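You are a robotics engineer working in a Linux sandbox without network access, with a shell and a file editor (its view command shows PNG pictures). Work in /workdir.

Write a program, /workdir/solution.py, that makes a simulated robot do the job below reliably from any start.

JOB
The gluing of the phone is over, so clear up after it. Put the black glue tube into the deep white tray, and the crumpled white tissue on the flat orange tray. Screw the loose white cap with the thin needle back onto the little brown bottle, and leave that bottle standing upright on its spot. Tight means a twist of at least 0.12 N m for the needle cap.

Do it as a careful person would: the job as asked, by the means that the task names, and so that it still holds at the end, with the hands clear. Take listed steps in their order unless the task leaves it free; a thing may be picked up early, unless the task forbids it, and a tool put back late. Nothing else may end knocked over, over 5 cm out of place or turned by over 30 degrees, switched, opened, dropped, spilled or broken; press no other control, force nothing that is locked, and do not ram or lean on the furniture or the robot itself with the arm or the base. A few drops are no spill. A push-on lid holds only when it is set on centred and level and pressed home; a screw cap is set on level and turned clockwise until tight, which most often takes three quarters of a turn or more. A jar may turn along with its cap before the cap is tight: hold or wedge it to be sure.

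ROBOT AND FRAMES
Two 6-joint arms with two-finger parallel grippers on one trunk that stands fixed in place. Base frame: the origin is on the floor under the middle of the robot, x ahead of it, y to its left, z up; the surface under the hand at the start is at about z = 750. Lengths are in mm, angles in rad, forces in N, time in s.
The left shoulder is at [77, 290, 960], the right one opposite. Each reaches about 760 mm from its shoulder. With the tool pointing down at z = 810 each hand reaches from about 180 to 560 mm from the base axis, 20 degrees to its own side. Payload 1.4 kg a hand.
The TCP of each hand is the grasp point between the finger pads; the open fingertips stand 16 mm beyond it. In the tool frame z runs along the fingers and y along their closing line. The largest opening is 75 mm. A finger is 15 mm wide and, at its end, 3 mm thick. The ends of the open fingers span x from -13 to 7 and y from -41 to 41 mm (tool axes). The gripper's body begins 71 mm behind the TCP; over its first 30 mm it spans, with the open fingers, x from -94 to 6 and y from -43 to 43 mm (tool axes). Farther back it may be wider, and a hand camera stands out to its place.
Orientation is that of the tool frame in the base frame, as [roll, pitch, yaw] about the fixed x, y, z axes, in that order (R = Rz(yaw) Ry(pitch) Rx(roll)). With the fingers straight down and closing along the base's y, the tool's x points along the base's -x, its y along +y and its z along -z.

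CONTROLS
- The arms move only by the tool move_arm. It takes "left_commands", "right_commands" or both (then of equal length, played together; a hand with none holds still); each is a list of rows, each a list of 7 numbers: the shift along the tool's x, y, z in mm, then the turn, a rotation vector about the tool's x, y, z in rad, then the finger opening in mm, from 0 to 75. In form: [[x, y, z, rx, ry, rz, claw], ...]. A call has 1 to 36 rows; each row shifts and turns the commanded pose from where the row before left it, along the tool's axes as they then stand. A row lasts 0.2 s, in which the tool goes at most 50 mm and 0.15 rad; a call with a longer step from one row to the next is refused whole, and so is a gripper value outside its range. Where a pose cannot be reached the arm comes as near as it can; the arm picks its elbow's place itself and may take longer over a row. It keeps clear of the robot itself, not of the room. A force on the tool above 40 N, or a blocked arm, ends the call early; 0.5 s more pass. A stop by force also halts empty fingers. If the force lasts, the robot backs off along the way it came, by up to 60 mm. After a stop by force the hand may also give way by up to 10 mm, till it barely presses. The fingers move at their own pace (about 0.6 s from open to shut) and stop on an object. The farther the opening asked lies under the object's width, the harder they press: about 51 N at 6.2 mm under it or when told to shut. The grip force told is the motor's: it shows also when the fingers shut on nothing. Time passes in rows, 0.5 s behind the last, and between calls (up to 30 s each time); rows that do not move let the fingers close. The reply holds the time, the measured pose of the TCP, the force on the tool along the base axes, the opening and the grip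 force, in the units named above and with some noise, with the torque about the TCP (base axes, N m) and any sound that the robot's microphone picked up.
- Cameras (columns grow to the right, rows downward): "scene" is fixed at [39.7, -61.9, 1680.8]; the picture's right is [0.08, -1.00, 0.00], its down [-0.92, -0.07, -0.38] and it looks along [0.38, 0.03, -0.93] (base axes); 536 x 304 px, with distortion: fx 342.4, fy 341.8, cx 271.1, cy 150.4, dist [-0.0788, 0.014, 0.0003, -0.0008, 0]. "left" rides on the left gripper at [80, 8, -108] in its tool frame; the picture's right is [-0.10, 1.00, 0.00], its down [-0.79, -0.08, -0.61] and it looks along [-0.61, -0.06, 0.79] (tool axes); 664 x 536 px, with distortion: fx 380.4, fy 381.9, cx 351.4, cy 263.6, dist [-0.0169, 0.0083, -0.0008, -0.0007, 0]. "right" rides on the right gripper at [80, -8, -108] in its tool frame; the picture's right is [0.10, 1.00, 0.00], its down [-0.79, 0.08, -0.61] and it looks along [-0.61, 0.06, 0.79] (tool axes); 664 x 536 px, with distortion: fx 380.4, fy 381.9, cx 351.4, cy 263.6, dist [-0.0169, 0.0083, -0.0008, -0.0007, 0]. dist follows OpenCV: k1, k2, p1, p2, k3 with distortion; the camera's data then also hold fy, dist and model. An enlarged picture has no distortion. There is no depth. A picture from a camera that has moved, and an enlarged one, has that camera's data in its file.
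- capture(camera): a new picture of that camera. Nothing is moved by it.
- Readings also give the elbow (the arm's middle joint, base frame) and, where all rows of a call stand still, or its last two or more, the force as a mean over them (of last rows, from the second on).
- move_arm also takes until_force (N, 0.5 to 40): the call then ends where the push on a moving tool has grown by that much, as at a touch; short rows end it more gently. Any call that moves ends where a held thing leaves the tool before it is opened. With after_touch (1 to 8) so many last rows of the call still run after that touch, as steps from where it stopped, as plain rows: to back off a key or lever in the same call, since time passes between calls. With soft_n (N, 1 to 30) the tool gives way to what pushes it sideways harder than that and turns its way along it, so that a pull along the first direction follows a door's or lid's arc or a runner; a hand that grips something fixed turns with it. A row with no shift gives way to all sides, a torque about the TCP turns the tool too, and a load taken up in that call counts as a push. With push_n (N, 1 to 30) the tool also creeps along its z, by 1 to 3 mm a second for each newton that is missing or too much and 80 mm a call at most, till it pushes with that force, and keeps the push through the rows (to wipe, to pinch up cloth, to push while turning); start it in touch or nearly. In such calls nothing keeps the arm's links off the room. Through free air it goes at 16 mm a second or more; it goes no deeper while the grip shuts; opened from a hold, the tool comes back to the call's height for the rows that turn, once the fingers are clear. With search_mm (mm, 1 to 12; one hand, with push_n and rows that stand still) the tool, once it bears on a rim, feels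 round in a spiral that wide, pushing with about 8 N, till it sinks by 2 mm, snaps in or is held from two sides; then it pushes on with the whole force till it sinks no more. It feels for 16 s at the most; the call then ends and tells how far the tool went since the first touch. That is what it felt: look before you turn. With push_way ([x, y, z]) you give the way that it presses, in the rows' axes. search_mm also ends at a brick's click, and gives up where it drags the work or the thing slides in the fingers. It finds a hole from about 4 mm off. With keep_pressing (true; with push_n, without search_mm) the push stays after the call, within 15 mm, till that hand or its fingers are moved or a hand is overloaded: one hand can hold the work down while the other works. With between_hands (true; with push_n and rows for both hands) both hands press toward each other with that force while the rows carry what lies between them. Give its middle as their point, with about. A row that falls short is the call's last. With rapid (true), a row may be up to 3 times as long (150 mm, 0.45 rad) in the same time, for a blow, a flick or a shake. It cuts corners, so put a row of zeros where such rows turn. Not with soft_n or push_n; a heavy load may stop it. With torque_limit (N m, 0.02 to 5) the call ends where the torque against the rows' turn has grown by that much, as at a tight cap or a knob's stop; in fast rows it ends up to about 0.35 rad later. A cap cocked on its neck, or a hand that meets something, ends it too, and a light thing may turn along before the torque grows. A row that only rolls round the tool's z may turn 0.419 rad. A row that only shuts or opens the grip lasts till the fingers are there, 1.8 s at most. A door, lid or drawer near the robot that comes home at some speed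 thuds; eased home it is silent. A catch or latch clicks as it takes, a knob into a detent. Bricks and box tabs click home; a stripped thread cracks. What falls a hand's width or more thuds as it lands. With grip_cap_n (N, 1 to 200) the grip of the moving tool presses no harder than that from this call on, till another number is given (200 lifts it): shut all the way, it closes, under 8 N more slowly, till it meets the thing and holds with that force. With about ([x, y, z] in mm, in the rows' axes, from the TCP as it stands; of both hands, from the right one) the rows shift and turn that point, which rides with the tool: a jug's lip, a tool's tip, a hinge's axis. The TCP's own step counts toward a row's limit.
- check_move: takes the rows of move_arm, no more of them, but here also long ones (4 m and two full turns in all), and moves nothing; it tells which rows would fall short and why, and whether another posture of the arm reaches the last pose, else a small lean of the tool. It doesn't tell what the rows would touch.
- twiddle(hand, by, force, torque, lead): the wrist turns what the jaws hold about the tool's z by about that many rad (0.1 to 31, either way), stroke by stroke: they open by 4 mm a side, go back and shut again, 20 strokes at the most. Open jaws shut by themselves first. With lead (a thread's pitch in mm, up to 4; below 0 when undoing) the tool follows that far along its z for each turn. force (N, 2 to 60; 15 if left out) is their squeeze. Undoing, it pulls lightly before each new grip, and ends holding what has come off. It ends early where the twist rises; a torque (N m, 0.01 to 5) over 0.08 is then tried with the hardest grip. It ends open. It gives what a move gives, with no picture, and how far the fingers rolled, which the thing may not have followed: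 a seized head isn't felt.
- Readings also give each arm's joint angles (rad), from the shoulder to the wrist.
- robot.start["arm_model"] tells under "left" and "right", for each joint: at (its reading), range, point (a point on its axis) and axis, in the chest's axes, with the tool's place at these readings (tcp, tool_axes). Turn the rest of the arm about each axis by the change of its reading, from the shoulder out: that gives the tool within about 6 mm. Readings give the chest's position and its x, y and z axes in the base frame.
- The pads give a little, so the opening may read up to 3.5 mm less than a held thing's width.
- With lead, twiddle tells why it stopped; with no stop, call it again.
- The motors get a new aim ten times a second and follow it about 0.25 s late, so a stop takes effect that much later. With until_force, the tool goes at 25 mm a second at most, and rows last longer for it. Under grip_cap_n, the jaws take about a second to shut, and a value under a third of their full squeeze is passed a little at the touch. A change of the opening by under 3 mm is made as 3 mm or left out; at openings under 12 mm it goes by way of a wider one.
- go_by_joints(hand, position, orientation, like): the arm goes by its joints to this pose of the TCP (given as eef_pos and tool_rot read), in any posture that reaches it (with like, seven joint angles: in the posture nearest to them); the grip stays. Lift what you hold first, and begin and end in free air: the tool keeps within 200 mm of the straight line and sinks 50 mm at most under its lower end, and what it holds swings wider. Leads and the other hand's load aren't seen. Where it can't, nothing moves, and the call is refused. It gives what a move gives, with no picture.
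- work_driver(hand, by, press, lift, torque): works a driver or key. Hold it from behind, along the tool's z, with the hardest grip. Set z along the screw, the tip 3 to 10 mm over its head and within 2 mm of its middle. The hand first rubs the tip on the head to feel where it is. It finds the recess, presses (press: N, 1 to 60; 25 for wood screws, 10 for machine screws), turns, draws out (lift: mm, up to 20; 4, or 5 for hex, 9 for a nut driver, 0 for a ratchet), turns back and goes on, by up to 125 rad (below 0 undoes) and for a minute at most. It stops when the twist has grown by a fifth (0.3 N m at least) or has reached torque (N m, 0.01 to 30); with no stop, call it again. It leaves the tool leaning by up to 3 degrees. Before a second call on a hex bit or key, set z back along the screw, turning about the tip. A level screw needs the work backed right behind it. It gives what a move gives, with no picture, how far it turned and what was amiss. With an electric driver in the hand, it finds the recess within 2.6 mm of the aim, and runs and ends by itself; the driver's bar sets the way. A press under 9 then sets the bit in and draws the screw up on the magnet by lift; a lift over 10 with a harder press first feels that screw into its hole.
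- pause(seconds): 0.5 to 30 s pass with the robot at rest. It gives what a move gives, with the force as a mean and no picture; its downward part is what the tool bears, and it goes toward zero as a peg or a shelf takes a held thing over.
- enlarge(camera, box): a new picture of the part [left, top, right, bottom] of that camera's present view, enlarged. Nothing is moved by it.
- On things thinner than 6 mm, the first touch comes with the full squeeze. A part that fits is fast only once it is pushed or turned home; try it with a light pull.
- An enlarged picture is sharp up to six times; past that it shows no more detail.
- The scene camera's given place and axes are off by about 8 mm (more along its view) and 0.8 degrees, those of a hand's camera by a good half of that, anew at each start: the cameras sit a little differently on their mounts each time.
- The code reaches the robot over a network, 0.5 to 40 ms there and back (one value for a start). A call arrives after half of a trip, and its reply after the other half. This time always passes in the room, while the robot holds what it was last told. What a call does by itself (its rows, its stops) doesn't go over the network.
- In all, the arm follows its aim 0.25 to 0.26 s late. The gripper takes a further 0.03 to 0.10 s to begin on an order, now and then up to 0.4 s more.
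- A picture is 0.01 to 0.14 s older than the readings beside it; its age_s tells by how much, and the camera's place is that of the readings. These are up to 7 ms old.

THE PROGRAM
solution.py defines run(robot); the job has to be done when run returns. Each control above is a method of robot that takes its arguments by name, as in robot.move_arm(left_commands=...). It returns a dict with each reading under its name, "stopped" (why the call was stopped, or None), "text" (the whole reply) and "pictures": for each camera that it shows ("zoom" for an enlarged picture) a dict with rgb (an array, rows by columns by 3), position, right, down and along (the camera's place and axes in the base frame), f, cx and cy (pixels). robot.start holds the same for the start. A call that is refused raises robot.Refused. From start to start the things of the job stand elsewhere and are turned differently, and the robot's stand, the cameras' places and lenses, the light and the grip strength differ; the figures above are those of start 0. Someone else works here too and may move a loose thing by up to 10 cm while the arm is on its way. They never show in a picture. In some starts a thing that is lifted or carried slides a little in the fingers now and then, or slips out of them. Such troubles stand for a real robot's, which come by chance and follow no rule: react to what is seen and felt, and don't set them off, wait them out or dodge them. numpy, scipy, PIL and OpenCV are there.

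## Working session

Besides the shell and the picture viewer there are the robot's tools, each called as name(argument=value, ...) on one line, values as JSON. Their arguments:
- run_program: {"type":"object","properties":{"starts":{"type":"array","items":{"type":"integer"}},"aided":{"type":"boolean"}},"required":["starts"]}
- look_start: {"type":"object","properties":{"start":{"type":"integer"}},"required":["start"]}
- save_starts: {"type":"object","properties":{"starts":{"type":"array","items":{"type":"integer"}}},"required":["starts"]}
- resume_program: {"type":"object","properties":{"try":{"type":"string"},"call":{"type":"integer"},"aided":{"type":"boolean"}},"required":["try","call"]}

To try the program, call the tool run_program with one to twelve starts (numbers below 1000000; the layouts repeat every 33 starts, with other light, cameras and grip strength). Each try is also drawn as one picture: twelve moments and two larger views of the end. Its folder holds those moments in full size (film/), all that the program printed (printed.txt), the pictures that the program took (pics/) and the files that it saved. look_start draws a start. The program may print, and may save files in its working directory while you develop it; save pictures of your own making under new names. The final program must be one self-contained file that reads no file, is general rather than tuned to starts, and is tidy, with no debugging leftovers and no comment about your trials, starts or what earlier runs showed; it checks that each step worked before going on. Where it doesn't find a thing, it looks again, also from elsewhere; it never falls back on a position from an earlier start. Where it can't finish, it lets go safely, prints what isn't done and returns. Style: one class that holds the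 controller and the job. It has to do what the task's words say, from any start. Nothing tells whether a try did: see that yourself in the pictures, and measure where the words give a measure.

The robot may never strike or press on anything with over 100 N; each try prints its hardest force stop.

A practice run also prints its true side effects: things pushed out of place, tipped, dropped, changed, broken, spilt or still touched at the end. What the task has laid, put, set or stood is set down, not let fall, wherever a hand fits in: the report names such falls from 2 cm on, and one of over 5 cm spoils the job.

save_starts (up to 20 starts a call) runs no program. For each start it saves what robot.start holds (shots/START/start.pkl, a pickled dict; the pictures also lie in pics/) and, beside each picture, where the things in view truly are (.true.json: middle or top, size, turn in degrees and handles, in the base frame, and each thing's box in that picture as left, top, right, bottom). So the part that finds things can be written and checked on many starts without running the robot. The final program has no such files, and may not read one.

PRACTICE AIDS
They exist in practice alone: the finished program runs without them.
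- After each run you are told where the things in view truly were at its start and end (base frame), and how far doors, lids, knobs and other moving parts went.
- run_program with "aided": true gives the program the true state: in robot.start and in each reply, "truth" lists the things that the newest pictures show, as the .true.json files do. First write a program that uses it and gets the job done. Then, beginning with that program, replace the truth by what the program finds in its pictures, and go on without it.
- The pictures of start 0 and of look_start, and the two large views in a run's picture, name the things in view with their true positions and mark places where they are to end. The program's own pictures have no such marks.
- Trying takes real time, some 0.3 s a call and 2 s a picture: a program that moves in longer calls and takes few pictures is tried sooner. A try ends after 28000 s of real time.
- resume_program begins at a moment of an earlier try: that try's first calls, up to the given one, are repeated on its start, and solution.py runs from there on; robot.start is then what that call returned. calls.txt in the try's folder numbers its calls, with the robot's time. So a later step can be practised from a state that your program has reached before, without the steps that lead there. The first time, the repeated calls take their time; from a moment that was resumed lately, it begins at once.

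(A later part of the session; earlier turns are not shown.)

```bash
cd /workdir; cat dev/p6_cap.py dev/p7_job.py dev/main.py dev/e22.py
```

```text
    # ---------------------------------------------------------------- the cap

    def arc(self, hand, held, point):
        """The longest run of reachable tool poses that turn the held cap clockwise, upright at this point."""
        poses = [self.frame(point, -UP * turn) @ np.linalg.inv(held) for turn in np.arange(36) * np.pi / 18]
        runs = [[]]
        for pose, reached in zip(poses * 2, [self.reaches(hand, pose) for pose in poses] * 2):
            if reached:
                runs[-1].append(pose)
            else:
                runs.append([])
        return max(runs, key=len)

    def pinch(self, cap, heading, pitch, depth):
        """The tool pose that has the cap's skirt between the fingertips, which reach this far below the middle of its foot."""
        pose = self.tool([0, 0, 0], heading, pitch)
        lowest = self.hull(pose, CAP_WIDE)[:12, 2].min()
        pose[:3, 3] = self.carry(cap, [0, 0, 5]) - self.carry(pose, [1.5, 0, 11])
        pose[2, 3] = cap[2, 3] - depth - lowest
        return pose

    def see_loose_cap(self, hand, level=None):
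        """Finds the cap anew from near by, at this level if that is known."""
        last = self.where(NEEDLE_CAP)
        view, heading = self.zoom(hand, self.carry(last, [-6, 0, 8]), 80), self.bearing(last[:3, 2])
        guesses = [self.shifted(self.resting_cap(last[:3, 3], heading + turn), UP * (last[2, 3] - self.resting_cap((0, 0), 0)[2, 3]))
                   for turn in np.radians([0, 10, -10])]
        pose, share, score = self.find_cap(view, guesses, 15, hidden=self.covered(view))
        self.trace("loose", view, [(CAP, pose)], pose, share, score)  # DBG
        if share < 0.55 or score < KINDS[NEEDLE_CAP].least:
            self.see(hand, NEEDLE_CAP)
            raise Setback("the cap has been moved")
        place = self.on_level(view, self.project(view, pose[:3, 3]), level or pose[2, 3])
        self.things[NEEDLE_CAP] = self.frame(place, self.resting_cap((0, 0), self.bearing(pose[:3, 2]))[:3, :3])

    def cap_ways(self, cap, most):
        """The ways to take a cap at this pose with at most this tilt, as (cost, hand, flip, pitch, whether it can go on so)."""
        neck, ways = self.where(BROWN_BOTTLE)[:3, 3] + 49 * UP, []
        for hand in HANDS:
            options = []
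            for flip, pitch in product((0, np.pi), np.radians(np.arange(-13, 40, 5))):
                pose = self.pinch(cap, self.bearing(cap[:3, 2]) + flip, pitch, -1.2)
                tilt = np.arccos(-pose[:3, 2] @ cap[:3, 2])
                if tilt < most and self.reaches(hand, pose, self.shifted(pose, 25 * UP)):
                    cost = 6 * tilt + self.risk(self.hull(pose, CAP_WIDE + 6), [NEEDLE_CAP]) / 10 + self.stale(NEEDLE_CAP, hand, pitch)
                    options.append((cost, flip, pitch, tilt, np.linalg.inv(pose) @ cap))
            upright = len(self.arc(hand, np.linalg.inv(self.pinch(np.eye(4), 0, 0, 0)), neck)) if options else 0
            for cost, flip, pitch, tilt, held in sorted(options, key=lambda option: option[0])[:4]:
                run = len(self.arc(hand, held, neck))
                direct = min(run, upright) > 3 and tilt < ASLANT - 0.1
                ways.append((cost - (run / 12 + upright / 4) * direct, hand, flip, pitch, direct))
        return ways

    def cap_berth(self, hand):
        """A tool pose that lays the held cap on a bare place from which it can be taken nearly upright."""
        load = self.arms[hand].load
        heading = self.bearing((self.true_tool(hand) @ load.pose)[:3, 0])
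        for turn, (_, place) in product((0, 0.5, -0.5, 1, -1, 1.6, -1.6, 2.3, -2.3), self.bare_places(hand, np.zeros(3), (64, 64))):
            cap = self.resting_cap(place[:3, 3], heading + turn)
            pose = cap @ np.linalg.inv(load.pose)
            if self.reaches(hand, pose, self.shifted(pose, 25 * UP)) and not self.risk(self.hull(pose, CAP_WIDE), [NEEDLE_CAP]):
                if any(cost < -2 for cost, *_ in self.cap_ways(cap, 0.2)):
                    return pose
        return load.home

    def take_cap(self):
        ways = self.cap_ways(self.where(NEEDLE_CAP), 0.9)
        if not ways:
            raise Setback("the cap is out of reach")
        _, hand, flip, pitch, _ = min(ways)

        def aim():
            return self.pinch(self.things[NEEDLE_CAP], self.bearing(self.things[NEEDLE_CAP][:3, 2]) + flip, pitch, -1.2)

        self.trace("pick", hand, pitch, aim())  # DBG
        self.tried.update([(NEEDLE_CAP, hand), (NEEDLE_CAP, hand, pitch)])
        self.make_way(hand)
        self.arms[hand].opening = CAP_WIDE
        self.travel(hand, self.raised(hand, aim(), 90))
        for height, pace in ((45, 0.4), (18, 0.4), (2, 0.2)):
            self.see_loose_cap(hand)
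            self.line(hand, self.raised(hand, aim(), height), pace=pace, rest=1)
        self.touch(hand)
        level = self.hull(self.true_tool(hand), CAP_WIDE)[:12, 2].min() + CAP_RISE
        self.line(hand, self.shifted(self.true_tool(hand), 4 * UP), pace=0.15, rest=1)
        self.see_loose_cap(hand, level)
        self.shut_on_cap(hand, aim())
        self.arms[hand].load = Bag(name=NEEDLE_CAP, pose=np.linalg.inv(aim()) @ self.things[NEEDLE_CAP], home=aim())
        self.line(hand, self.raised(hand, aim(), 25), pace=0.3, rest=1)
        return hand

    def shut_on_cap(self, hand, pose):
        self.settle(hand, pose, 0.6)
        self.trace("aim", self.offset(hand, pose))  # DBG
        if np.linalg.norm(self.offset(hand, pose)) > 3:
            raise Setback("the fingers do not get round the cap")
        self.grip(hand, 25)
        self.grip(hand, 0, grip_cap_n=200)
        self.trace("grip", hand)  # DBG
        if not 14 < self.state[hand + "_opening"] < 21:
            raise Setback("the fingers missed the cap")

    def see_held_cap(self, hand, view, tilts):
        """Where the cap sits in the fingers, in which it may have slid or tipped."""
        load = self.arms[hand].load
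        guesses = [view.tool @ self.frame([0, 0, 11], [0, tilt, 0]) @ self.frame([0, 0, -11]) @ load.pose for tilt in np.radians(tilts)]
        fits = [self.find_cap(view, guesses, reach, (3, 1.5, 5, 0.03, 0.1), self.covered(view)) for reach in (2, 8)]
        pose, share, score = max(fits, key=lambda fit: fit[1])
        self.trace("held", view, [(CAP, pose)], (np.linalg.inv(view.tool) @ pose)[:3, 2:].T.ravel(), share, score)  # DBG
        if share < 0.5 or not self.holds(hand):
            raise BadHold("the cap is not seen to sit well in the fingers")
        load.pose = np.linalg.inv(view.tool) @ pose
        if -load.pose[2, 2] < np.cos(ASLANT):
            raise BadHold("the cap sits aslant in the fingers")
        return pose

    def see_bottle(self, hand, view, cap, reach):
        """The standing bottle in this enlarged picture, beside or under a cap at this pose."""
        last = self.where(BROWN_BOTTLE)
        pose, share, score = self.find_bottle(view, last[:3, 3], reach, self.covered(view, self.solids(NEEDLE_CAP, cap)))
        self.trace("bottle", view, [(BOTTLE, pose)], pose[:3, 3], share, score)  # DBG
        if share < 0.6 or score < 0.9:
            self.line(hand, self.raised(hand, self.true_tool(hand), max(self.bench + 130 - view.tool[2, 3], 0)), pace=0.5, rest=1)
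            self.see(hand, BROWN_BOTTLE)
            raise Setback("the bottle has been moved")
        self.things[BROWN_BOTTLE] = self.frame(pose[:3, 3])
        return pose

    def set_cap_on(self, hand):
        load = self.arms[hand].load
        self.see_held_cap(hand, self.zoom(hand, self.carry(self.true_tool(hand), [0, 0, 6]), 70), range(-20, 21, 4))
        neck = self.where(BROWN_BOTTLE)[:3, 3] + 49 * UP
        run = self.arc(hand, load.pose, neck)
        if len(run) < 3:
            raise BadHold(f"the {hand} hand does not reach the bottle")
        turn = self.bearing((run[1] @ load.pose)[:3, 0])
        self.strap = turn + np.pi

        def aim(gap):
            return self.frame(neck + shifts[0] + gap * UP, UP * turn) @ np.linalg.inv(load.pose)

        # The picture tells least about the way along its view, so that is where the neck is sought after a miss.
        shifts = list(np.outer([0, 0, -1.1, 1.1, -2, 2], np.cross(run[1][:3, 1], UP)))
        self.travel(hand, self.raised(hand, aim(0), 38), pace=0.7)
        for gap in (18, 8, *[2.5] * 22):
            cap = self.true_tool(hand) @ load.pose
            view = self.zoom(hand, (self.carry(cap, 15 * UP) + neck - 25 * UP) / 2, 80 + (cap[2, 3] - neck[2]) / 2)
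            cap = self.see_held_cap(hand, view, (0, 4, -4, 8, -8))
            neck = self.carry(self.see_bottle(hand, view, cap, 12), 49 * UP)
            aside, over = np.linalg.norm((cap[:3, 3] - neck - shifts[0])[:2]), cap[2, 3] - neck[2]
            self.trace("over", cap[:3, 3] - neck, np.degrees(np.arccos(cap[2, 2])))  # DBG
            if over < -1.6 and aside < 4:
                break
            if over < 0.8:
                self.inch(hand, self.shifted(self.true_tool(hand), 4 * UP))
                shifts = shifts[1:] + shifts[:1] if aside < 1 else shifts
            if 0.8 < over < 4.5 and aside < 0.9 and cap[2, 2] > 0.999:
                self.inch(hand, aim(-5))
            else:
                self.settle(hand, aim(gap), 0.5)
        else:
            self.line(hand, self.shifted(self.true_tool(hand), 20 * UP), pace=0.3, rest=1)
            raise BadHold("the cap does not go over the neck")
        self.stand, self.arms[hand].load = self.things[BROWN_BOTTLE][:3, 3], None
        del self.things[NEEDLE_CAP]
        self.stroke(hand, cap)

    def turning(self, hand, cap, most):
        """Tool poses that turn the cap clockwise about its upright axis, as far as the arm reaches."""
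        here, poses = self.true_tool(hand), []
        for turn in np.arange(0.1, most, 0.1):
            poses.append(self.frame(cap[:3, 3], -UP * turn) @ self.frame(-cap[:3, 3]) @ here)
            if not self.reaches(hand, poses[-1]):
                return poses[:-1]
        return poses

    def stroke(self, hand, cap):
        """Turns the gripped cap on the standing bottle, which a light push keeps from turning along."""
        before = self.heading(self.true_tool(hand))
        try:
            postures = self.postures(hand, self.turning(hand, cap, 4.2))
            self.follow(hand, [self.joints(hand)], pace=0.1, rest=1, press=PRESS)
            self.follow(hand, postures, rest=1, press=PRESS)
        finally:
            self.strap += self.heading(self.true_tool(hand)) - before
        self.trace("stroke", np.degrees(self.wrap(self.heading(self.true_tool(hand)) - before + 2.5) - 2.5))  # DBG
        self.relax(hand)

    def see_strap(self, view, cap):
        """Corrects the way that the strap is thought to point, where the picture clearly shows it elsewhere."""
        small = self.shrunk(view, min(1.0, 3.0 / self.scale(view, cap[:3, 3])))
        strap, ways = self.cap_maps(small, self.scale(small, cap[:3, 3]))[1], self.strap + np.arange(72) * np.pi / 36
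        points = np.array([self.carry(self.frame(cap[:3, 3], UP * (way + np.pi)), TETHER[1:]) for way in ways])
        scores = self.sample(cv2.copyMakeBorder(strap * ~self.covered(small), 1, 1, 1, 1, cv2.BORDER_CONSTANT),
                             self.project(small, points) + 1).mean(1)
        self.trace("strap", scores[0], scores.max(), np.degrees(self.wrap(ways[scores.argmax()] - self.strap)))  # DBG
        if scores.max() > scores[0] + 0.3:
            self.strap = ways[scores.argmax()]

    def see_capped(self, hand, reach=8):
        """The cap on the bottle, which stands or hangs from this hand, and how high its foot is above the bottle's."""
        load = self.arms[hand].load
        if load:
            guess = self.true_tool(hand) @ load.pose
            self.strap = self.bearing(-guess[:3, 0])
        else:
            guess = self.where(BROWN_BOTTLE) @ self.frame(SEATED * UP, UP * (self.strap + np.pi))
        view = self.zoom(hand, self.carry(guess, -5 * UP), 85)
        if load:
            bottle = self.find_bottle(view, self.carry(guess, -SEATED * UP), reach, self.covered(view, self.solids(NEEDLE_CAP, guess)), 0.1)[0]
        else:
            bottle = self.see_bottle(hand, view, guess, reach)
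        cap, share = self.fit(view, CAP, bottle @ self.frame(44 * UP), (0.7, 0.7, 3, 0.03, 0.03), self.covered(view))
        self.see_strap(view, cap)
        seat = (np.linalg.inv(bottle) @ cap)[:3, 3]
        self.trace("capped", view, [(CAP, cap), (BOTTLE, bottle)], seat, share, np.degrees(self.wrap(self.strap)), (np.linalg.inv(view.tool) @ cap)[:3, 2:].T.ravel())  # DBG
        if share < 0.5 or np.linalg.norm(seat[:2]) > 2.5 or seat[2] > 47.5:
            self.lost = True
            raise Setback("the cap is not seen on the bottle")
        if load:
            cap = bottle @ self.frame(seat[2] * UP, UP * (self.strap + np.pi))
            load.pose = np.linalg.inv(view.tool) @ cap
            return cap, seat[2]
        return self.frame(cap[:3, 3], UP * (self.strap + np.pi)), seat[2]

    def grip_capped(self):
        """Grips the cap on the bottle from above, with the strap between the fingers and ahead of them if that can be."""
        cap, options = self.frame(self.where(BROWN_BOTTLE)[:3, 3] + 44 * UP), []
        for hand in HANDS:
            run = self.arc(hand, np.linalg.inv(self.pinch(np.eye(4), 0, 0, 0)), cap[:3, 3])
            for k, pose in enumerate(run[1:], 1):
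                off = abs(self.wrap(self.heading(pose) - self.strap))
                if min(off, np.pi - off) < 0.5:
                    cost = k - len(run) + 12 * (off > 1) + 4 * min(off, np.pi - off) + 8 * self.arms[hand].parked
                    options.append((cost, hand, self.heading(pose), off < 1))
        if not options:
            raise Setback("no hand can grip the cap on the bottle")
        _, hand, heading, ahead = min(options)
        self.make_way(hand)
        self.arms[hand].opening = 36
        self.travel(hand, self.raised(hand, self.pinch(cap, heading, 0, 0), 44))
        for height in (14, 5):
            cap = self.see_capped(hand, 12)[0]
            if abs(self.wrap(heading - self.strap - np.pi * (not ahead))) > 0.75:
                raise Setback("the strap points another way than thought")
            self.line(hand, self.shifted(self.pinch(cap, heading, 0, 0), height * UP), pace=0.3, rest=1)
        cap = self.see_capped(hand)[0]
        self.shut_on_cap(hand, self.pinch(cap, heading, 0, 0))
        return hand, ahead

    def screw_down(self):
        """Turns the cap until it is all but down, then lifts the bottle by it."""
        for _ in range(8):
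            hand, ahead = self.grip_capped()
            cap, height = self.see_capped(hand)
            if height > SEATED + 0.9 or not ahead:
                self.stroke(hand, cap)
                cap, height = self.see_capped(hand)
            if ahead and height < SEATED + 1.6:
                here = self.true_tool(hand)
                self.arms[hand].load = Bag(name=BROWN_BOTTLE, pose=np.linalg.inv(here) @ cap, home=here)
                self.line(hand, self.raised(hand, here, 15), pace=0.2, rest=1)
                self.see_capped(hand)
                return hand
            self.release_cap(hand)
        raise Setback("the cap does not go down")

    def release_cap(self, hand):
        self.relax(hand)
        self.grip(hand, 36)
        self.withdraw(hand, 46)

    def clasp(self, hand, cap):
        """The level tool pose that has the foot of the bottle that hangs from this cap between the fingers."""
        heading = self.bearing(cap[:3, 3] - self.arms[hand].points[0])
        return self.tool(self.carry(cap, (15 - SEATED) * UP), heading, np.pi / 2) @ self.frame([0, 0, -2])

    def meeting(self, hand):
        """Where this hand can turn the bottle's cap while the other holds the bottle, which neither it nor the strap meets."""
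        helper, load, here = HANDS[hand == "left"], self.arms[hand].load, self.things[BROWN_BOTTLE][:3, 3]
        side = self.arms[hand].side
        middle = np.array([330, 200 * side, self.bench])
        for share, height in product(np.linspace(0, 1, 5), (115, 140, 165, 190)):
            cap = self.frame(here + share * (middle - here) + (height + SEATED) * UP)
            clasp = self.clasp(helper, cap)
            cap = cap @ self.frame(turn=UP * (self.heading(clasp) + np.pi - 1.15 * side + WRING / 2))
            poses = [cap @ self.frame(turn=-UP * angle) @ np.linalg.inv(load.pose) for angle in (-0.1, 0, WRING / 2)]
            approach = [clasp @ self.frame([0, 0, z]) for z in (5, -55)]
            if self.reaches(hand, *poses) and self.reaches(helper, *approach) and not any(
                    self.risk(self.hull(pose, 60), [BROWN_BOTTLE]) for pose in approach):
                return poses[1]
        raise Setback("the hands cannot meet at the bottle")

    def wring(self, hand, helper):
        """One stroke of the cap against the helper's hold. The friction in the two readings of the twist cancels out."""
        clasp = self.clasp(helper, self.see_capped(hand)[0])
        self.line(helper, clasp, pace=0.3, rest=1)
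        self.line(helper, clasp, pace=0.3, rest=1)
        self.grip(helper, 38)
        self.grip(helper, 0, grip_cap_n=45)
        self.trace("grip", helper)  # DBG
        if not 25 < self.state[helper + "_opening"] < 34:
            raise Setback("the fingers missed the bottle")
        for pose in self.turning(hand, self.true_tool(hand) @ self.arms[hand].load.pose, WRING):
            self.line(hand, pose, pace=0.5, rest=2)
            self.twist = max(self.twist, (self.state[hand + "_torque"][2] - self.state[helper + "_torque"][2]) / 2)
            if self.twist > TWIST:
                break
        self.trace("twist", self.twist, self.state[hand + "_torque"], self.state[helper + "_torque"])  # DBG
        self.grip(helper, 60)

    def tighten(self, hand):
        """The other hand holds the hanging bottle while its cap is turned until the twist has risen."""
        helper, start = HANDS[hand == "left"], self.meeting(hand)
        self.travel(hand, start, pace=0.7)
        clasp = self.clasp(helper, self.see_capped(hand)[0])
        ready = clasp @ self.frame([0, 0, -55])
        entry = self.tool(ready[:3, 3] + 70 * UP - 70 * clasp[:3, 2], self.heading(clasp), 0.8)
        self.arms[helper].opening = 60
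        self.swing(helper, entry)
        self.swing(helper, ready)
        try:
            for _ in range(6):
                self.wring(hand, helper)
                self.line(helper, ready, pace=0.4, rest=1)
                self.line(hand, start, pace=0.7, rest=1)
                if self.twist > TWIST:
                    break
        except (Setback, self.robot.Refused):
            self.grip(helper, 60)
            self.line(helper, ready, pace=0.4)
            raise
        finally:
            self.swing(helper, entry)
            self.park(helper)

    def stand_bottle(self, hand):
        """Sets the bottle back on its spot."""
        load, place = self.arms[hand].load, self.things[BROWN_BOTTLE][:3, 3]
        self.make_way(hand)
        if np.linalg.norm(place - self.stand) < 40:
            place = self.stand
        self.see_capped(hand)
        now = self.heading(self.true_tool(hand))
        run = self.arc(hand, load.pose, place + SEATED * UP)
        if not run:
            raise Setback("the bottle's spot is out of reach")
        pose = min(run, key=lambda pose: abs(self.wrap(self.heading(pose) - now)) +
                   self.risk(self.solids(NEEDLE_CAP, pose @ load.pose)[1], [BROWN_BOTTLE]) / 20)
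        self.travel(hand, self.raised(hand, pose, 25), pace=0.7)
        self.line(hand, self.shifted(pose, 7 * UP), pace=0.2, rest=1)
        self.touch(hand)
        self.trace("touch", hand)  # DBG
        self.strap = self.bearing(-(self.true_tool(hand) @ load.pose)[:3, 0])
        self.things[BROWN_BOTTLE], self.arms[hand].load = self.frame(place), None
        self.release_cap(hand)

    def cap_bottle(self):
        """One try at capping the bottle, from wherever the last one ended. Tells whether it is done."""
        hand = self.holder() or (NEEDLE_CAP in self.things and self.take_cap())
        if hand and self.arms[hand].load.name == NEEDLE_CAP:
            self.twist = 0.0
            self.set_cap_on(hand)
            self.release_cap(hand)
        hand = self.holder() or self.screw_down()
        if self.twist < TWIST:
            self.tighten(hand)
        self.stand_bottle(hand)
        return self.see_capped(hand)[1] < SEATED + 1.2 and self.twist > 0.7 * TWIST

    # ---------------------------------------------------------------- the job

    def recover(self, empty=False):
        """After a setback: notes what has slipped out and clears the hands, also of their loads if asked or a thing is lost."""
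        for hand in HANDS:
            arm = self.arms[hand]
            if arm.load and self.holds(hand):
                if empty or self.lost:
                    self.lay(hand, self.cap_berth(hand) if arm.load.name == NEEDLE_CAP and not self.lost else arm.load.home)
            elif not arm.parked:
                if arm.load:
                    self.things[arm.load.name][:2, 3] = self.true_tool(hand)[:2, 3]
                    self.fallen.add(arm.load.name)
                arm.load = None
                self.relax(hand)
                self.grip(hand, max(arm.opening, 48))
                self.withdraw(hand, max(40, self.bench + 130 - self.true_tool(hand)[2, 3]))

    def persist(self, step, *arguments, tries=12):
        """Repeats a step until it tells that it is done. After every third setback it starts afresh with empty hands."""
        trouble = None
        for count in range(tries):
            try:
                if trouble:
                    self.recover(isinstance(trouble, BadHold) or count % 3 == 0)
                trouble = None
                if step(*arguments):
                    return True
            except (Setback, self.robot.Refused) as setback:
                print(f"Setback: {setback}")
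                trouble = setback
        return False

    def prepare(self):
        views = [self.look(hand) for hand in HANDS] + self.survey()
        self.calibrate(views)
        self.take_stock(views)
        self.trace("stock", views)  # DBG
        return True

    def attend(self, step, *arguments):
        """A step of the job, after a new survey if a thing has been lost."""
        if self.lost:
            self.take_stock(self.survey())
        return step(*arguments)

    def clear_hands(self):
        self.recover(empty=True)
        return True

    def retire(self):
        for hand in HANDS:
            self.park(hand)
        return True

    def work(self):
        steps = {"the glue tube is not in the white tray": (self.bring, TUBE, WHITE_TRAY),
                 "the tissue is not on the orange tray": (self.bring, TISSUE, ORANGE_TRAY),
                 "the cap is not tight on the standing bottle": (self.cap_bottle,)}
        ready, undone = self.persist(self.prepare, tries=3), []
        for words, step in steps.items():
            if not (ready and self.persist(self.attend, *step)):
                undone.append(words)
                ready = ready and self.persist(self.clear_hands, tries=3)
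        self.persist(self.retire, tries=3)
        print("Not done: " + "; ".join(undone) if undone else "Done.")


def run(robot):
    ClearUp(robot).work()
def run(robot):
    c=ClearUp(robot); _p=c.prepare
    def prepare():
        _p(); rng=np.random.default_rng(int(abs(robot.start['left_eef_pos'][0])*10))
        for n in (TUBE,TISSUE,WHITE_TRAY,BROWN_BOTTLE,NEEDLE_CAP):
            a=rng.uniform(0,2*np.pi); d=np.array([-abs(np.cos(a))*(1 if c.things[n][0,3]>400 else -1),np.sin(a),0])*rng.uniform(50,95)
            if n==NEEDLE_CAP and np.linalg.norm(c.things[n][:2,3]+d[:2]-c.things[BROWN_BOTTLE][:2,3])<60: d=-d
            c.things[n]=c.shifted(c.things[n],d)@c.frame(turn=UP*rng.uniform(-.15,.15)*(n!=NEEDLE_CAP)); print('belief',n,d)
        return True
    c.prepare=prepare; c.work()
```

```bash
cd /workdir; cat dev/p2_cam.py dev/p4_find.py
```

```text
    # ---------------------------------------------------------------- pictures

    def view_of(self, hand, picture):
        """A picture without distortion, with the joint readings of its moment."""
        rgb = np.ascontiguousarray(picture["rgb"], np.uint8)
        lens = np.array([[picture["f"], 0, picture["cx"]], [0, picture.get("fy", picture["f"]), picture["cy"]], [0, 0, 1]])
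        if "dist" in picture:
            maps = cv2.initUndistortRectifyMap(lens, np.array(picture["dist"]), None, lens, rgb.shape[1::-1], cv2.CV_32FC1)
            rgb = cv2.remap(rgb, *maps, cv2.INTER_CUBIC, borderMode=cv2.BORDER_REPLICATE)
        view = Bag(hand=hand, rgb=rgb, lens=lens, angles=self.joints(hand), opening=self.state[hand + "_opening"],
                   load=self.arms[hand].load)
        view.tool = self.true_tool(hand, view.angles)
        view.pose = view.tool @ self.arms[hand].mount
        return view

    def enlarged(self, view, middle, half):
        """An enlarged picture of a part of this whole one, which reaches at least so many pixels from its middle."""
        size = np.array(view.rgb.shape[1::-1])
        half = size * np.clip((half / size).max(), 1 / 12, 1 / 2)
        middle = np.clip(middle, half, size - half)
        box = np.r_[middle - half, middle + half].round().astype(int).tolist()
        return self.view_of(view.hand, self.robot.enlarge(camera=view.hand, box=box)["pictures"]["zoom"])

    def zoom(self, hand, point, span):
        """An enlarged picture, some span mm high, round this point."""
        whole = self.view_of(hand, self.robot.start["pictures"][hand])
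        half = span / 2 * whole.lens[0, 0] / np.linalg.norm(point - whole.pose[:3, 3])
        return self.enlarged(whole, self.project(whole, point), half)

    def look(self, hand):
        """A whole picture. Its burnt-out parts are filled in from enlarged pictures, which are exposed for them."""
        def burnt_out(rgb):
            return ndimage.uniform_filter(1.0 * ((rgb.max(2) > 249) & (rgb.min(2) > 140)), 5) > 0.1

        view = self.view_of(hand, self.robot.capture(camera=hand)["pictures"][hand])
        rgb, burnt = view.rgb.astype(np.float32), burnt_out(view.rgb)
        for share in (4, 10, 20):
            labels = ndimage.label(burnt)[0]
            patch = np.argwhere(labels == np.bincount(labels[burnt], minlength=2)[1:].argmax() + 1)[:, ::-1]
            if len(patch) < 2500:
                break
            low, high = np.percentile(patch, [share, 100 - share], axis=0)
            part = self.enlarged(view, (low + high) / 2, (high - low) / 2 + 12)
            part = self.shrunk(part, view.lens[0, 0] / part.lens[0, 0])
            fill = cv2.warpPerspective(part.rgb, view.lens @ np.linalg.inv(part.lens), burnt.shape[::-1], borderValue=(255,) * 3)
            sound = ndimage.binary_erosion(~burnt_out(fill), iterations=2)
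            both = sound & ~burnt & (fill.min(2) > 110)
            if both.any():
                rgb[burnt & sound] = fill[burnt & sound] * np.median(rgb[both] / fill[both])
                burnt &= ~sound
        view.rgb = (rgb * 255 / max(rgb.max(), 255)).round().astype(np.uint8)
        return view

    @staticmethod
    def project(view, points):
        local = (np.asarray(points, float) - view.pose[:3, 3]) @ view.pose[:3, :3] @ view.lens.T
        return local[..., :2] / np.maximum(local[..., 2:], 1e-3)

    @staticmethod
    def rays(view, pixels):
        pixels = np.asarray(pixels, float)
        return np.concatenate([pixels, np.ones_like(pixels[..., :1])], -1) @ np.linalg.inv(view.lens).T @ view.pose[:3, :3].T

    def on_level(self, view, pixels, height):
        """Where the rays through these pixels meet a level plane."""
        rays, eye = self.rays(view, pixels), view.pose[:3, 3]
        return eye + rays * (height - eye[2]) / np.minimum(rays[..., 2:], -1e-3)

    # ---------------------------------------------------------------- calibration

    def find_gripper(self, hand, views):
        """Marks the open gripper, which is dark in all of these pictures, and finds its two fingertips."""
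        arm = self.arms[hand]
        greys = np.array([cv2.cvtColor(view.rgb, cv2.COLOR_RGB2GRAY) for view in views], np.float32)
        greys /= np.percentile(greys[:, :260], 70, axis=(1, 2), keepdims=True)
        grey = np.sort(greys, axis=0)[-2]
        labels = ndimage.label(grey < 0.62)[0]
        body = labels == np.bincount(labels[-100:][labels[-100:] > 0]).argmax()
        arm.free = cv2.dilate(ndimage.binary_fill_holes(body).astype(np.uint8), np.ones((9, 9))) == 0
        arm.tips = []
        for side in (-1, 1):
            point = np.array([7.0, side * (views[0].opening / 2 + 1.7), 16.0])
            corner = self.project(views[0], self.carry(views[0].tool, point)).astype(int) - 55
            patch = np.s_[corner[1]:corner[1] + 110, corner[0]:corner[0] + 110]
            fine = cv2.resize(grey[patch], None, fx=4, fy=4, interpolation=cv2.INTER_CUBIC)
            near = cv2.resize(cv2.dilate(body[patch].astype(np.uint8), np.ones((3, 3))), None, fx=4, fy=4) > 0
            rows, columns = np.nonzero(near & (fine < (np.median(fine[~near]) + np.median(fine[near])) / 2))
            tip = np.array([columns[rows < rows.min() + 14].mean() + 0.5, rows.min()]) / 4 - 0.5 + corner
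            arm.tips.append((point, (np.linalg.inv(views[0].lens) @ [*tip, 1])[:2]))

    def match(self, views):
        """Spots seen in three or more pictures, as rows of (picture, spot, x / z, y / z in the camera)."""
        sift, matcher, spots, root = cv2.SIFT_create(900, contrastThreshold=0.02), cv2.BFMatcher(), [], {}
        for view in views:
            grey = cv2.cvtColor(view.rgb, cv2.COLOR_RGB2GRAY)
            keys, marks = sift.detectAndCompute(grey, self.arms[view.hand].free.astype(np.uint8))
            pixels = np.array([key.pt for key in keys]).reshape(-1, 2) - 0.25
            spots.append(((pixels - view.lens[:2, 2]) / np.diag(view.lens)[:2], marks, self.on_level(view, pixels, BENCH + 20)))

        def find(spot):
            while root.setdefault(spot, spot) != spot:
                spot = root[spot]
            return spot

        for i, (here, marks, places) in enumerate(spots):
            for j, (there, others, other_places) in enumerate(spots[:i]):
                if min(len(here), len(there)) < 12:
                    continue
                pairs = np.array([(best.queryIdx, best.trainIdx) for best, second in matcher.knnMatch(marks, others, k=2)
                                  if best.distance < 0.75 * second.distance], int).reshape(-1, 2)
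                pairs = pairs[np.linalg.norm(places[pairs[:, 0]] - other_places[pairs[:, 1]], axis=1) < 150]
                if len(pairs) < 12:
                    continue
                agree = cv2.findEssentialMat(here[pairs[:, 0]], there[pairs[:, 1]], np.eye(3), cv2.RANSAC, 0.999, 0.003)[1]
                if agree is not None and agree.sum() >= 10:
                    for a, b in pairs[agree.ravel() > 0].tolist():
                        root[find((i, a))] = find((j, b))
        tracks = {}
        for spot in list(root):
            tracks.setdefault(find(spot), []).append(spot)
        tracks = [track for track in tracks.values() if 3 <= len(track) == len({i for i, _ in track})]
        return np.array([(i, n, *spots[i][0][k]) for n, track in enumerate(tracks) for i, k in track]).reshape(-1, 4)

    def calibrate(self, views):
        """Bundle adjustment for each arm's joint offsets and camera mount, with a little play in every picture."""
        for hand in HANDS:
            self.find_gripper(hand, [view for view in views if view.hand == hand])
        seen = self.match(views)
        if len(seen) < 100:
            raise Setback("the pictures share too little to calibrate the arms")
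        which, spot, where = seen[:, 0].astype(int), seen[:, 1].astype(int), seen[:, 2:]
        focal, count = views[0].lens[0, 0], spot.max() + 1
        spread = np.array(([0.02, 0.005, 0.005, 0.03, 0.03, 0.04, 4, 4, 7] + [0.005] * 3) * 2 + [0.0013] * 6 * len(views))
        sagged = [view.angles + self.sag(view.hand, view.angles) for view in views]
        columns = np.array([np.r_[12 * HANDS.index(view.hand) + np.arange(12), 24 + 6 * i + np.arange(6)]
                            for i, view in enumerate(views)])

        def mount(hand, own):
            return self.arms[hand].given_mount @ self.frame(own[6:9], own[9:12])

        def cameras(values):
            return np.array([self.chain(view.hand, angles + own[:6] + own[12:])[0] @ mount(view.hand, own)
                             for view, angles, own in zip(views, sagged, values)])

        def errors(poses, points):
            local = np.einsum("nij,ni->nj", poses[which, :3, :3], points[spot] - poses[which, :3, 3])
            return (local[:, :2] / np.maximum(local[:, 2:], 20) - where) * focal / 0.5

        def tip_errors(values):
            found = []
            for k, hand in enumerate(HANDS):
                for point, ray in self.arms[hand].tips:
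                    local = self.carry(np.linalg.inv(mount(hand, values[12 * k:])), point)
                    found += list((local[:2] / local[2] - ray) * focal / 0.3)
            return np.array(found)

        def per_spot(values):
            total = np.zeros((count, *values.shape[1:]))
            np.add.at(total, spot, values)
            return total

        values = np.zeros(len(spread))
        poses = cameras(values[columns])
        rays = np.einsum("nij,nj->ni", poses[which, :3, :3], np.c_[where, np.ones(len(where))])
        points = per_spot(poses[which, :3, 3] + rays * (BENCH + 20 - poses[which, 2, 3:]) / np.minimum(rays[:, 2:], -0.1))
        points /= np.bincount(spot)[:, None]
        for step in range(18):
            poses = cameras(values[columns])
            error = errors(poses, points)
            weight = 1 / np.sqrt(1 + (error ** 2).sum(1, keepdims=True) / max(1.5, 60 * 0.7 ** step) ** 2)
            by_camera = np.zeros((len(seen), 2, len(values)))
            for k, nudge in enumerate(np.eye(18) * 1e-3):
                moved = errors(cameras(values[columns] + nudge * spread[columns]), points)
                by_camera[np.arange(len(seen)), :, columns[which, k]] = (moved - error) / 1e-3 * weight
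            by_point = np.stack([(errors(poses, points + nudge) - error) / 0.01 * weight for nudge in np.eye(3) * 0.01], -1)
            error, tips = error * weight, tip_errors(values)
            by_tip = np.stack([(tip_errors(values + nudge) - tips) / 1e-3 for nudge in np.diag(spread) * 1e-3], -1)
            inverse = np.linalg.inv(per_spot(by_point.transpose(0, 2, 1) @ by_point) + 1e-4 * np.eye(3))
            link = per_spot(by_camera.transpose(0, 2, 1) @ by_point)
            pull = per_spot(np.einsum("nai,na->ni", by_point, error))
            flat = by_camera.reshape(-1, len(values))
            normal = flat.T @ flat + by_tip.T @ by_tip + np.eye(len(values))
            normal -= np.tensordot(link @ inverse, link, ([0, 2], [0, 2]))
            slope = flat.T @ error.ravel() + by_tip.T @ tips + values / spread - np.einsum("pik,pk->i", link @ inverse, pull)
            change = -np.linalg.solve(normal, slope)
            values += change * spread
            points -= np.einsum("pij,pj->pi", inverse, pull + change @ link)
        for k, hand in enumerate(HANDS):
            self.arms[hand].offsets, self.arms[hand].mount = values[12 * k:12 * k + 6], mount(hand, values[12 * k:])
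        for view, pose in zip(views, cameras(values[columns])):
            view.pose, view.tool = pose, pose @ np.linalg.inv(self.arms[view.hand].mount)
        heights = points[np.linalg.norm(points[:, :2] - AREA[0], axis=1) < 500, 2]
        self.bench = float(np.clip(np.percentile([BENCH, *heights[np.abs(heights - BENCH) < 22]], 17), BENCH - 12, BENCH + 4))
        self.dbg = Bag(values=values, points=points, err=errors(poses, points) * .5, which=which, spot=spot, cov=np.linalg.inv(normal), spread=spread)  # DBG

    def park(self, hand):
        arm = self.arms[hand]
        if not arm.parked:
            self.travel(hand, self.tool([220, 410 * arm.side, 985], 0.6 * arm.side, 0.15))
            arm.parked = True

    def make_way(self, hand):
        self.park(HANDS[hand == "left"])

    def survey(self):
        """Pictures of the whole bench from both hands, in postures that differ in every joint."""
        stations = ((230, 250, 970, 15, 3, 0), (400, 310, 970, -5, 25, 12), (400, 330, 940, -65, 12, -8),
                    (440, 150, 980, -25, 32, -10), (390, 90, 940, 50, 18, 10), (400, -20, 950, -5, 12, -10),
                    (270, 0, 960, -35, 0, 8), (300, 120, 930, -95, 22, 0), (350, 170, 980, 5, 42, 0))
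        views = []
        for hand in HANDS:
            self.make_way(hand)
            side = self.arms[hand].side
            for x, y, z, *angles in stations:
                pose = self.tool([x, y * side, z], *np.radians(angles) * [side, 1, side])
                if self.solve(hand, pose)[1] > 0:
                    self.swing(hand, pose)
                    views.append(self.look(hand))
        return views

    # ---------------------------------------------------------------- finding things from above

    def shows(self, view, grid):
        """Which points of this grid are near enough in the picture, and not behind the robot or the hand's load."""
        free = ~self.covered(view, self.solids(view.load.name, view.tool @ view.load.pose) if view.load else ())
        seen = cv2.remap(free.astype(np.uint8), self.project(view, grid).astype(np.float32), None, cv2.INTER_NEAREST) > 0
        eye = view.pose[:3, 3]
        for level in (PLATE.low, PLATE.high):
            seen &= eye[0] + (grid[..., 0] - eye[0]) * max(eye[2] - level, 0) / (eye[2] - grid[..., 2]) > PLATE.front
        return seen & (np.linalg.norm(grid - eye, axis=2) < 620)

    @staticmethod
    def against_bench(tones):
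        """These partly masked tones less the commonest light one, which is the bench's."""
        seen = tones.data[~np.ma.getmaskarray(tones)[..., 0]]
        greys = seen.mean(1)
        counts, levels = np.histogram(greys, np.percentile(greys, 98) + np.arange(-0.8, 0.3, 0.02))
        off = np.abs(greys - levels[ndimage.gaussian_filter1d(counts * 1.0, 4).argmax()])
        return tones - np.median(seen[off < off.min() + 0.1], 0)

    def top_view(self, views, height, middle, half, step=2.0):
        """The pictures laid onto a level this high above the bench, as tones against the bench's own."""
        corner = np.array(middle[:2], float) - half
        xs, ys = (np.arange(0, 2 * half[k], step) + corner[k] for k in (0, 1))
        grid = np.stack([*np.meshgrid(xs, ys), np.full((len(ys), len(xs)), self.bench + height)], -1)
        layers, lines = [], []
        for view in views:
            seen = self.shows(view, grid)
            if seen.sum() > 200:
                tones = self.sample(self.tones(view, 0.6), self.project(view, grid))
                layers.append(self.against_bench(np.ma.array(tones, mask=np.dstack([~seen] * 3))))
                down, right = np.gradient(tones.mean(2), step)
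                lines.append(np.ma.array((right + 1j * down) ** 2 / (right ** 2 + down ** 2 + FAINT ** 2), mask=~seen))
        if not layers:
            raise Setback("the place is in no picture")
        layers = np.ma.array(layers)
        for usual in (np.ma.mean,) * 5 + (np.ma.median,):
            few = layers[:, ::4, ::4]
            layers -= np.ma.median((few - usual(few, 0)).reshape(len(few), -1, 3), 1).filled(0)[:, None, None]
        tones = self.against_bench(np.ma.median(layers, 0))
        return Bag(tones=tones.filled(0).astype(np.float32), lines=np.ma.array(lines).mean(0).filled(0),
                   seen=~np.ma.getmaskarray(tones)[..., 0], corner=corner, step=step)

    @staticmethod
    def features(top):
        """What each place of a top view looks like, from -1 (not at all) to 1, and 0 where it is not seen."""
        def blur(image, width):
            return cv2.GaussianBlur(image, (0, 0), width / top.step)

        def ramp(image, low, high):
            return blur((2 * np.clip((image - low) / (high - low), 0, 1) - 1) * inner, 1.5)

        inner = cv2.erode(top.seen.astype(np.float32), np.ones((int(12 / top.step) | 1,) * 2))
        grey, (red, green, blue) = top.tones.mean(2), top.tones.transpose(2, 0, 1)
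        bluish = blur(blue - red, 1.5)
        rough = blur(np.abs(blur(grey, 1.0) - blur(grey, 3.0)), 2.0)
        tinted = np.maximum(np.abs(bluish), np.abs(blur(red - green, 1.5)))
        ridge = cv2.morphologyEx(grey, cv2.MORPH_TOPHAT, cv2.getStructuringElement(cv2.MORPH_ELLIPSE, (int(10 / top.step) | 1,) * 2))
        dark = ramp(-cv2.morphologyEx(grey, cv2.MORPH_OPEN, np.ones((int(4 / top.step) | 1,) * 2)), 0.35, 0.8)
        orange = ramp(red - green, 0.25, 0.5)
        return {"ridge": ramp(cv2.dilate(ridge, np.ones((2, 2))), 0.02, 0.06),
                "orange": orange, "dark": np.minimum(dark, -orange), "inked": np.maximum(dark, orange),
                "white": ramp(0.06 - np.abs(bluish - 0.085) - 0.25 * np.maximum(-blur(grey, 3.0) - 0.5, 0), 0.0, 0.04),
                "brown": ramp(0.19 - np.abs(bluish + 0.25) - 2 * np.abs(blur(red - green, 1.5) + 0.4 * bluish), 0.0, 0.08),
                "plain": ramp(-tinted - 0.2 * np.maximum(-grey - 0.6, 0), -0.22, -0.12), "rough": ramp(rough, 0.004, 0.016),
                "bare": ramp(-np.maximum(rough / 0.012, tinted / 0.08), -1.3, -0.7), "seen": inner,
                "across": blur(top.lines.real * inner, 1.5) + 1j * blur(top.lines.imag * inner, 1.5)}

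    def spot(self, name, views, last=None, count=1):
        """Where these pictures are most like this thing, as (score, pose), the best first: anywhere, or round its last pose."""
        kind, step = KINDS[name], 2.0 if last is None else 1.5
        middle, reach = AREA if last is None else (last[:2, 3], np.array([120, 120]))
        half, found = reach + kind.size[0] / 2 + 20, []
        features = {level: self.features(self.top_view(views, level, middle, half, step)) for level in {mark[1] for mark in kind.marks}}
        centre, span = np.round(half / step), (reach / step).astype(int)
        before = 0.0 if last is None else self.bearing(last[:3, 0])

        def scores(angle, pixel, span):
            turn = np.array([[np.cos(angle), np.sin(angle)], [-np.sin(angle), np.cos(angle)]]) / step
            total = 0
            for feature, level, weight, points in kind.marks:
                image, pixels = features[level][feature], pixel + points @ turn
                if feature == "across":
                    image = (image * np.exp(-2j * angle)).real.astype(np.float32)
                seen = 1 if last is None else 0.1 + 0.9 * self.slide([(1, features[level]["seen"], pixels)], span)
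                total = total + self.slide([(weight, image, pixels)], span) / seen
            return total

        notch = 0.05 if name == WHITE_TRAY else 0.18
        turns = self.wrap(np.arange(0, kind.symmetry, notch), kind.symmetry)
        total = np.array([scores(before + turn, centre, span) for turn in turns])
        if last is not None:
            away = np.linalg.norm(np.indices(total.shape[1:]) - span[0], axis=0) * step
            total -= 0.1 * np.minimum(away / 60, 1) + 0.1 * np.minimum(np.abs(turns), 1)[:, None, None]
        for _ in range(count):
            k, y, x = np.unravel_index(total.argmax(), total.shape)
            total[:, max(y - 12, 0):y + 13, max(x - 12, 0):x + 13] = -9
            pixel, angle = centre + [x, y] - span, before + turns[k]
            fine = np.array([scores(angle + notch / 6 * k, pixel, 4) for k in range(-4, 5)])
            k, y, x = np.array(ndimage.center_of_mass(np.maximum(fine - fine.max() + 0.015, 0))) - 4
            found.append((float(fine.max()), self.frame([*(middle - half + (pixel + [x, y]) * step), self.bench], UP * (angle + notch / 6 * k))))
        return found

    def spot_cap(self, views, last=None):
        """The loose cap, told from other small things by its needle and strap in the two nearest pictures."""
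        best = (0.0, None)
        for _, place in self.spot(NEEDLE_CAP, views, last, 8):
            shown = []
            for view in sorted(views, key=lambda view: np.linalg.norm(view.pose[:3, 3] - place[:3, 3])):
                x, y = self.project(view, place[:3, 3]).astype(int)
                if 20 < x < view.rgb.shape[1] - 20 and y > 20 and self.arms[view.hand].free[y - 15:y + 30, x - 15:x + 15].sum() == 1350:
                    shown.append(view)
            guesses = [self.resting_cap(place[:3, 3], heading) for heading in np.arange(24) * np.pi / 12]
            fits = [self.find_cap(view, guesses, 8) for view in shown[:2]]
            if fits:
                pose = fits[0][0]
                best = max(best, (np.mean([fit[2] for fit in fits]), self.resting_cap(pose[:3, 3], self.bearing(pose[:3, 2]))),
                           key=lambda found: found[0])
        return best

    def find(self, name, views, last=None):
        score, pose = self.spot_cap(views, last) if name == NEEDLE_CAP else self.spot(name, views, last)[0]
        if last is not None and pose is not None: self.trace("see", name, score, pose, last)  # DBG
        return pose if score > KINDS[name].least else None

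    def take_stock(self, views):
        """Finds the things of the job in the pictures of a survey, and marks all else on the bench as clutter."""
        found = {name: self.find(name, views) for name in NAMES}
        self.things, self.lost = {name: pose for name, pose in found.items() if pose is not None}, False
        top = self.top_view(views, 12, AREA[0], AREA[1] + 150)
        features = self.features(top)
        taken = ((features["bare"] <= 0) | (features["inked"] > 0)).astype(np.uint8)
        places = np.dstack([*np.indices(taken.shape)[::-1] * top.step, taken * 0]) + [*top.corner, self.bench]
        for name, pose in self.things.items():
            taken[self.outside(name, pose, places) < 18] = 0
        taken = cv2.morphologyEx(cv2.morphologyEx(taken, cv2.MORPH_OPEN, np.ones((4, 4))), cv2.MORPH_CLOSE, np.ones((9, 9)))
        free = ndimage.label(cv2.dilate(cv2.morphologyEx(taken, cv2.MORPH_OPEN, np.ones((10, 10))), np.ones((5, 5))) == 0)[0]
        self.clutter = Bag(taken=1.0 * (free != np.bincount(free[free > 0]).argmax()), corner=top.corner, step=top.step)

    def where(self, name):
        if name not in self.things:
            self.lost = True
            raise Setback(f"the {name} is not to be seen")
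        return self.things[name]

    def look_round(self, hand, place):
        """Pictures of a place and all round it from well above, with the fingers pointing at it."""
        heading, views = self.bearing(place - self.arms[hand].points[0]), []
        for ahead, aside in ((20, 70), (20, -70), (-90, -70), (-90, 70)):
            target = self.carry(self.frame([*place[:2], self.bench], UP * heading), [ahead, aside, 0])
            target[0] = max(target[0], 250)
            poses = [self.tool(target, heading, pitch) @ self.frame([0, 0, -(TALLEST + 35) / np.cos(pitch)])
                     for pitch in np.radians(np.arange(0, 51, 10))]
            self.travel(hand, self.above(hand, next((pose for pose in poses if self.reaches(hand, pose)), poses[-1]), 0))
            views.append(self.look(hand))
        return views

    def strayed(self, name, pose, last):
        corners = np.array([[1, 1, 0], [1, -1, 0], [-1, 1, 0], [-1, -1, 0]]) * KINDS[name].size / 2
        return np.linalg.norm(self.carry(pose, corners) - self.carry(last, corners), axis=1).max() > 25

    def see(self, hand, name):
        """Finds a thing anew round its last place, with a wider look if it is hidden or seems to have left it."""
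        last, view, (_, level, _, points) = self.where(name), self.look(hand), KINDS[name].marks[0]
        marks = self.carry(last, np.insert(points, 2, level, axis=1))
        pose = self.find(name, [view], last) if self.shows(view, marks[None]).mean() > 0.3 else None
        if pose is None or self.strayed(name, pose, last):
            pose = self.find(name, self.look_round(hand, last[:3, 3]), last)
        if pose is None:
            self.lost = True
            raise Setback(f"the {name} is no longer where it was")
        self.things[name] = pose
```

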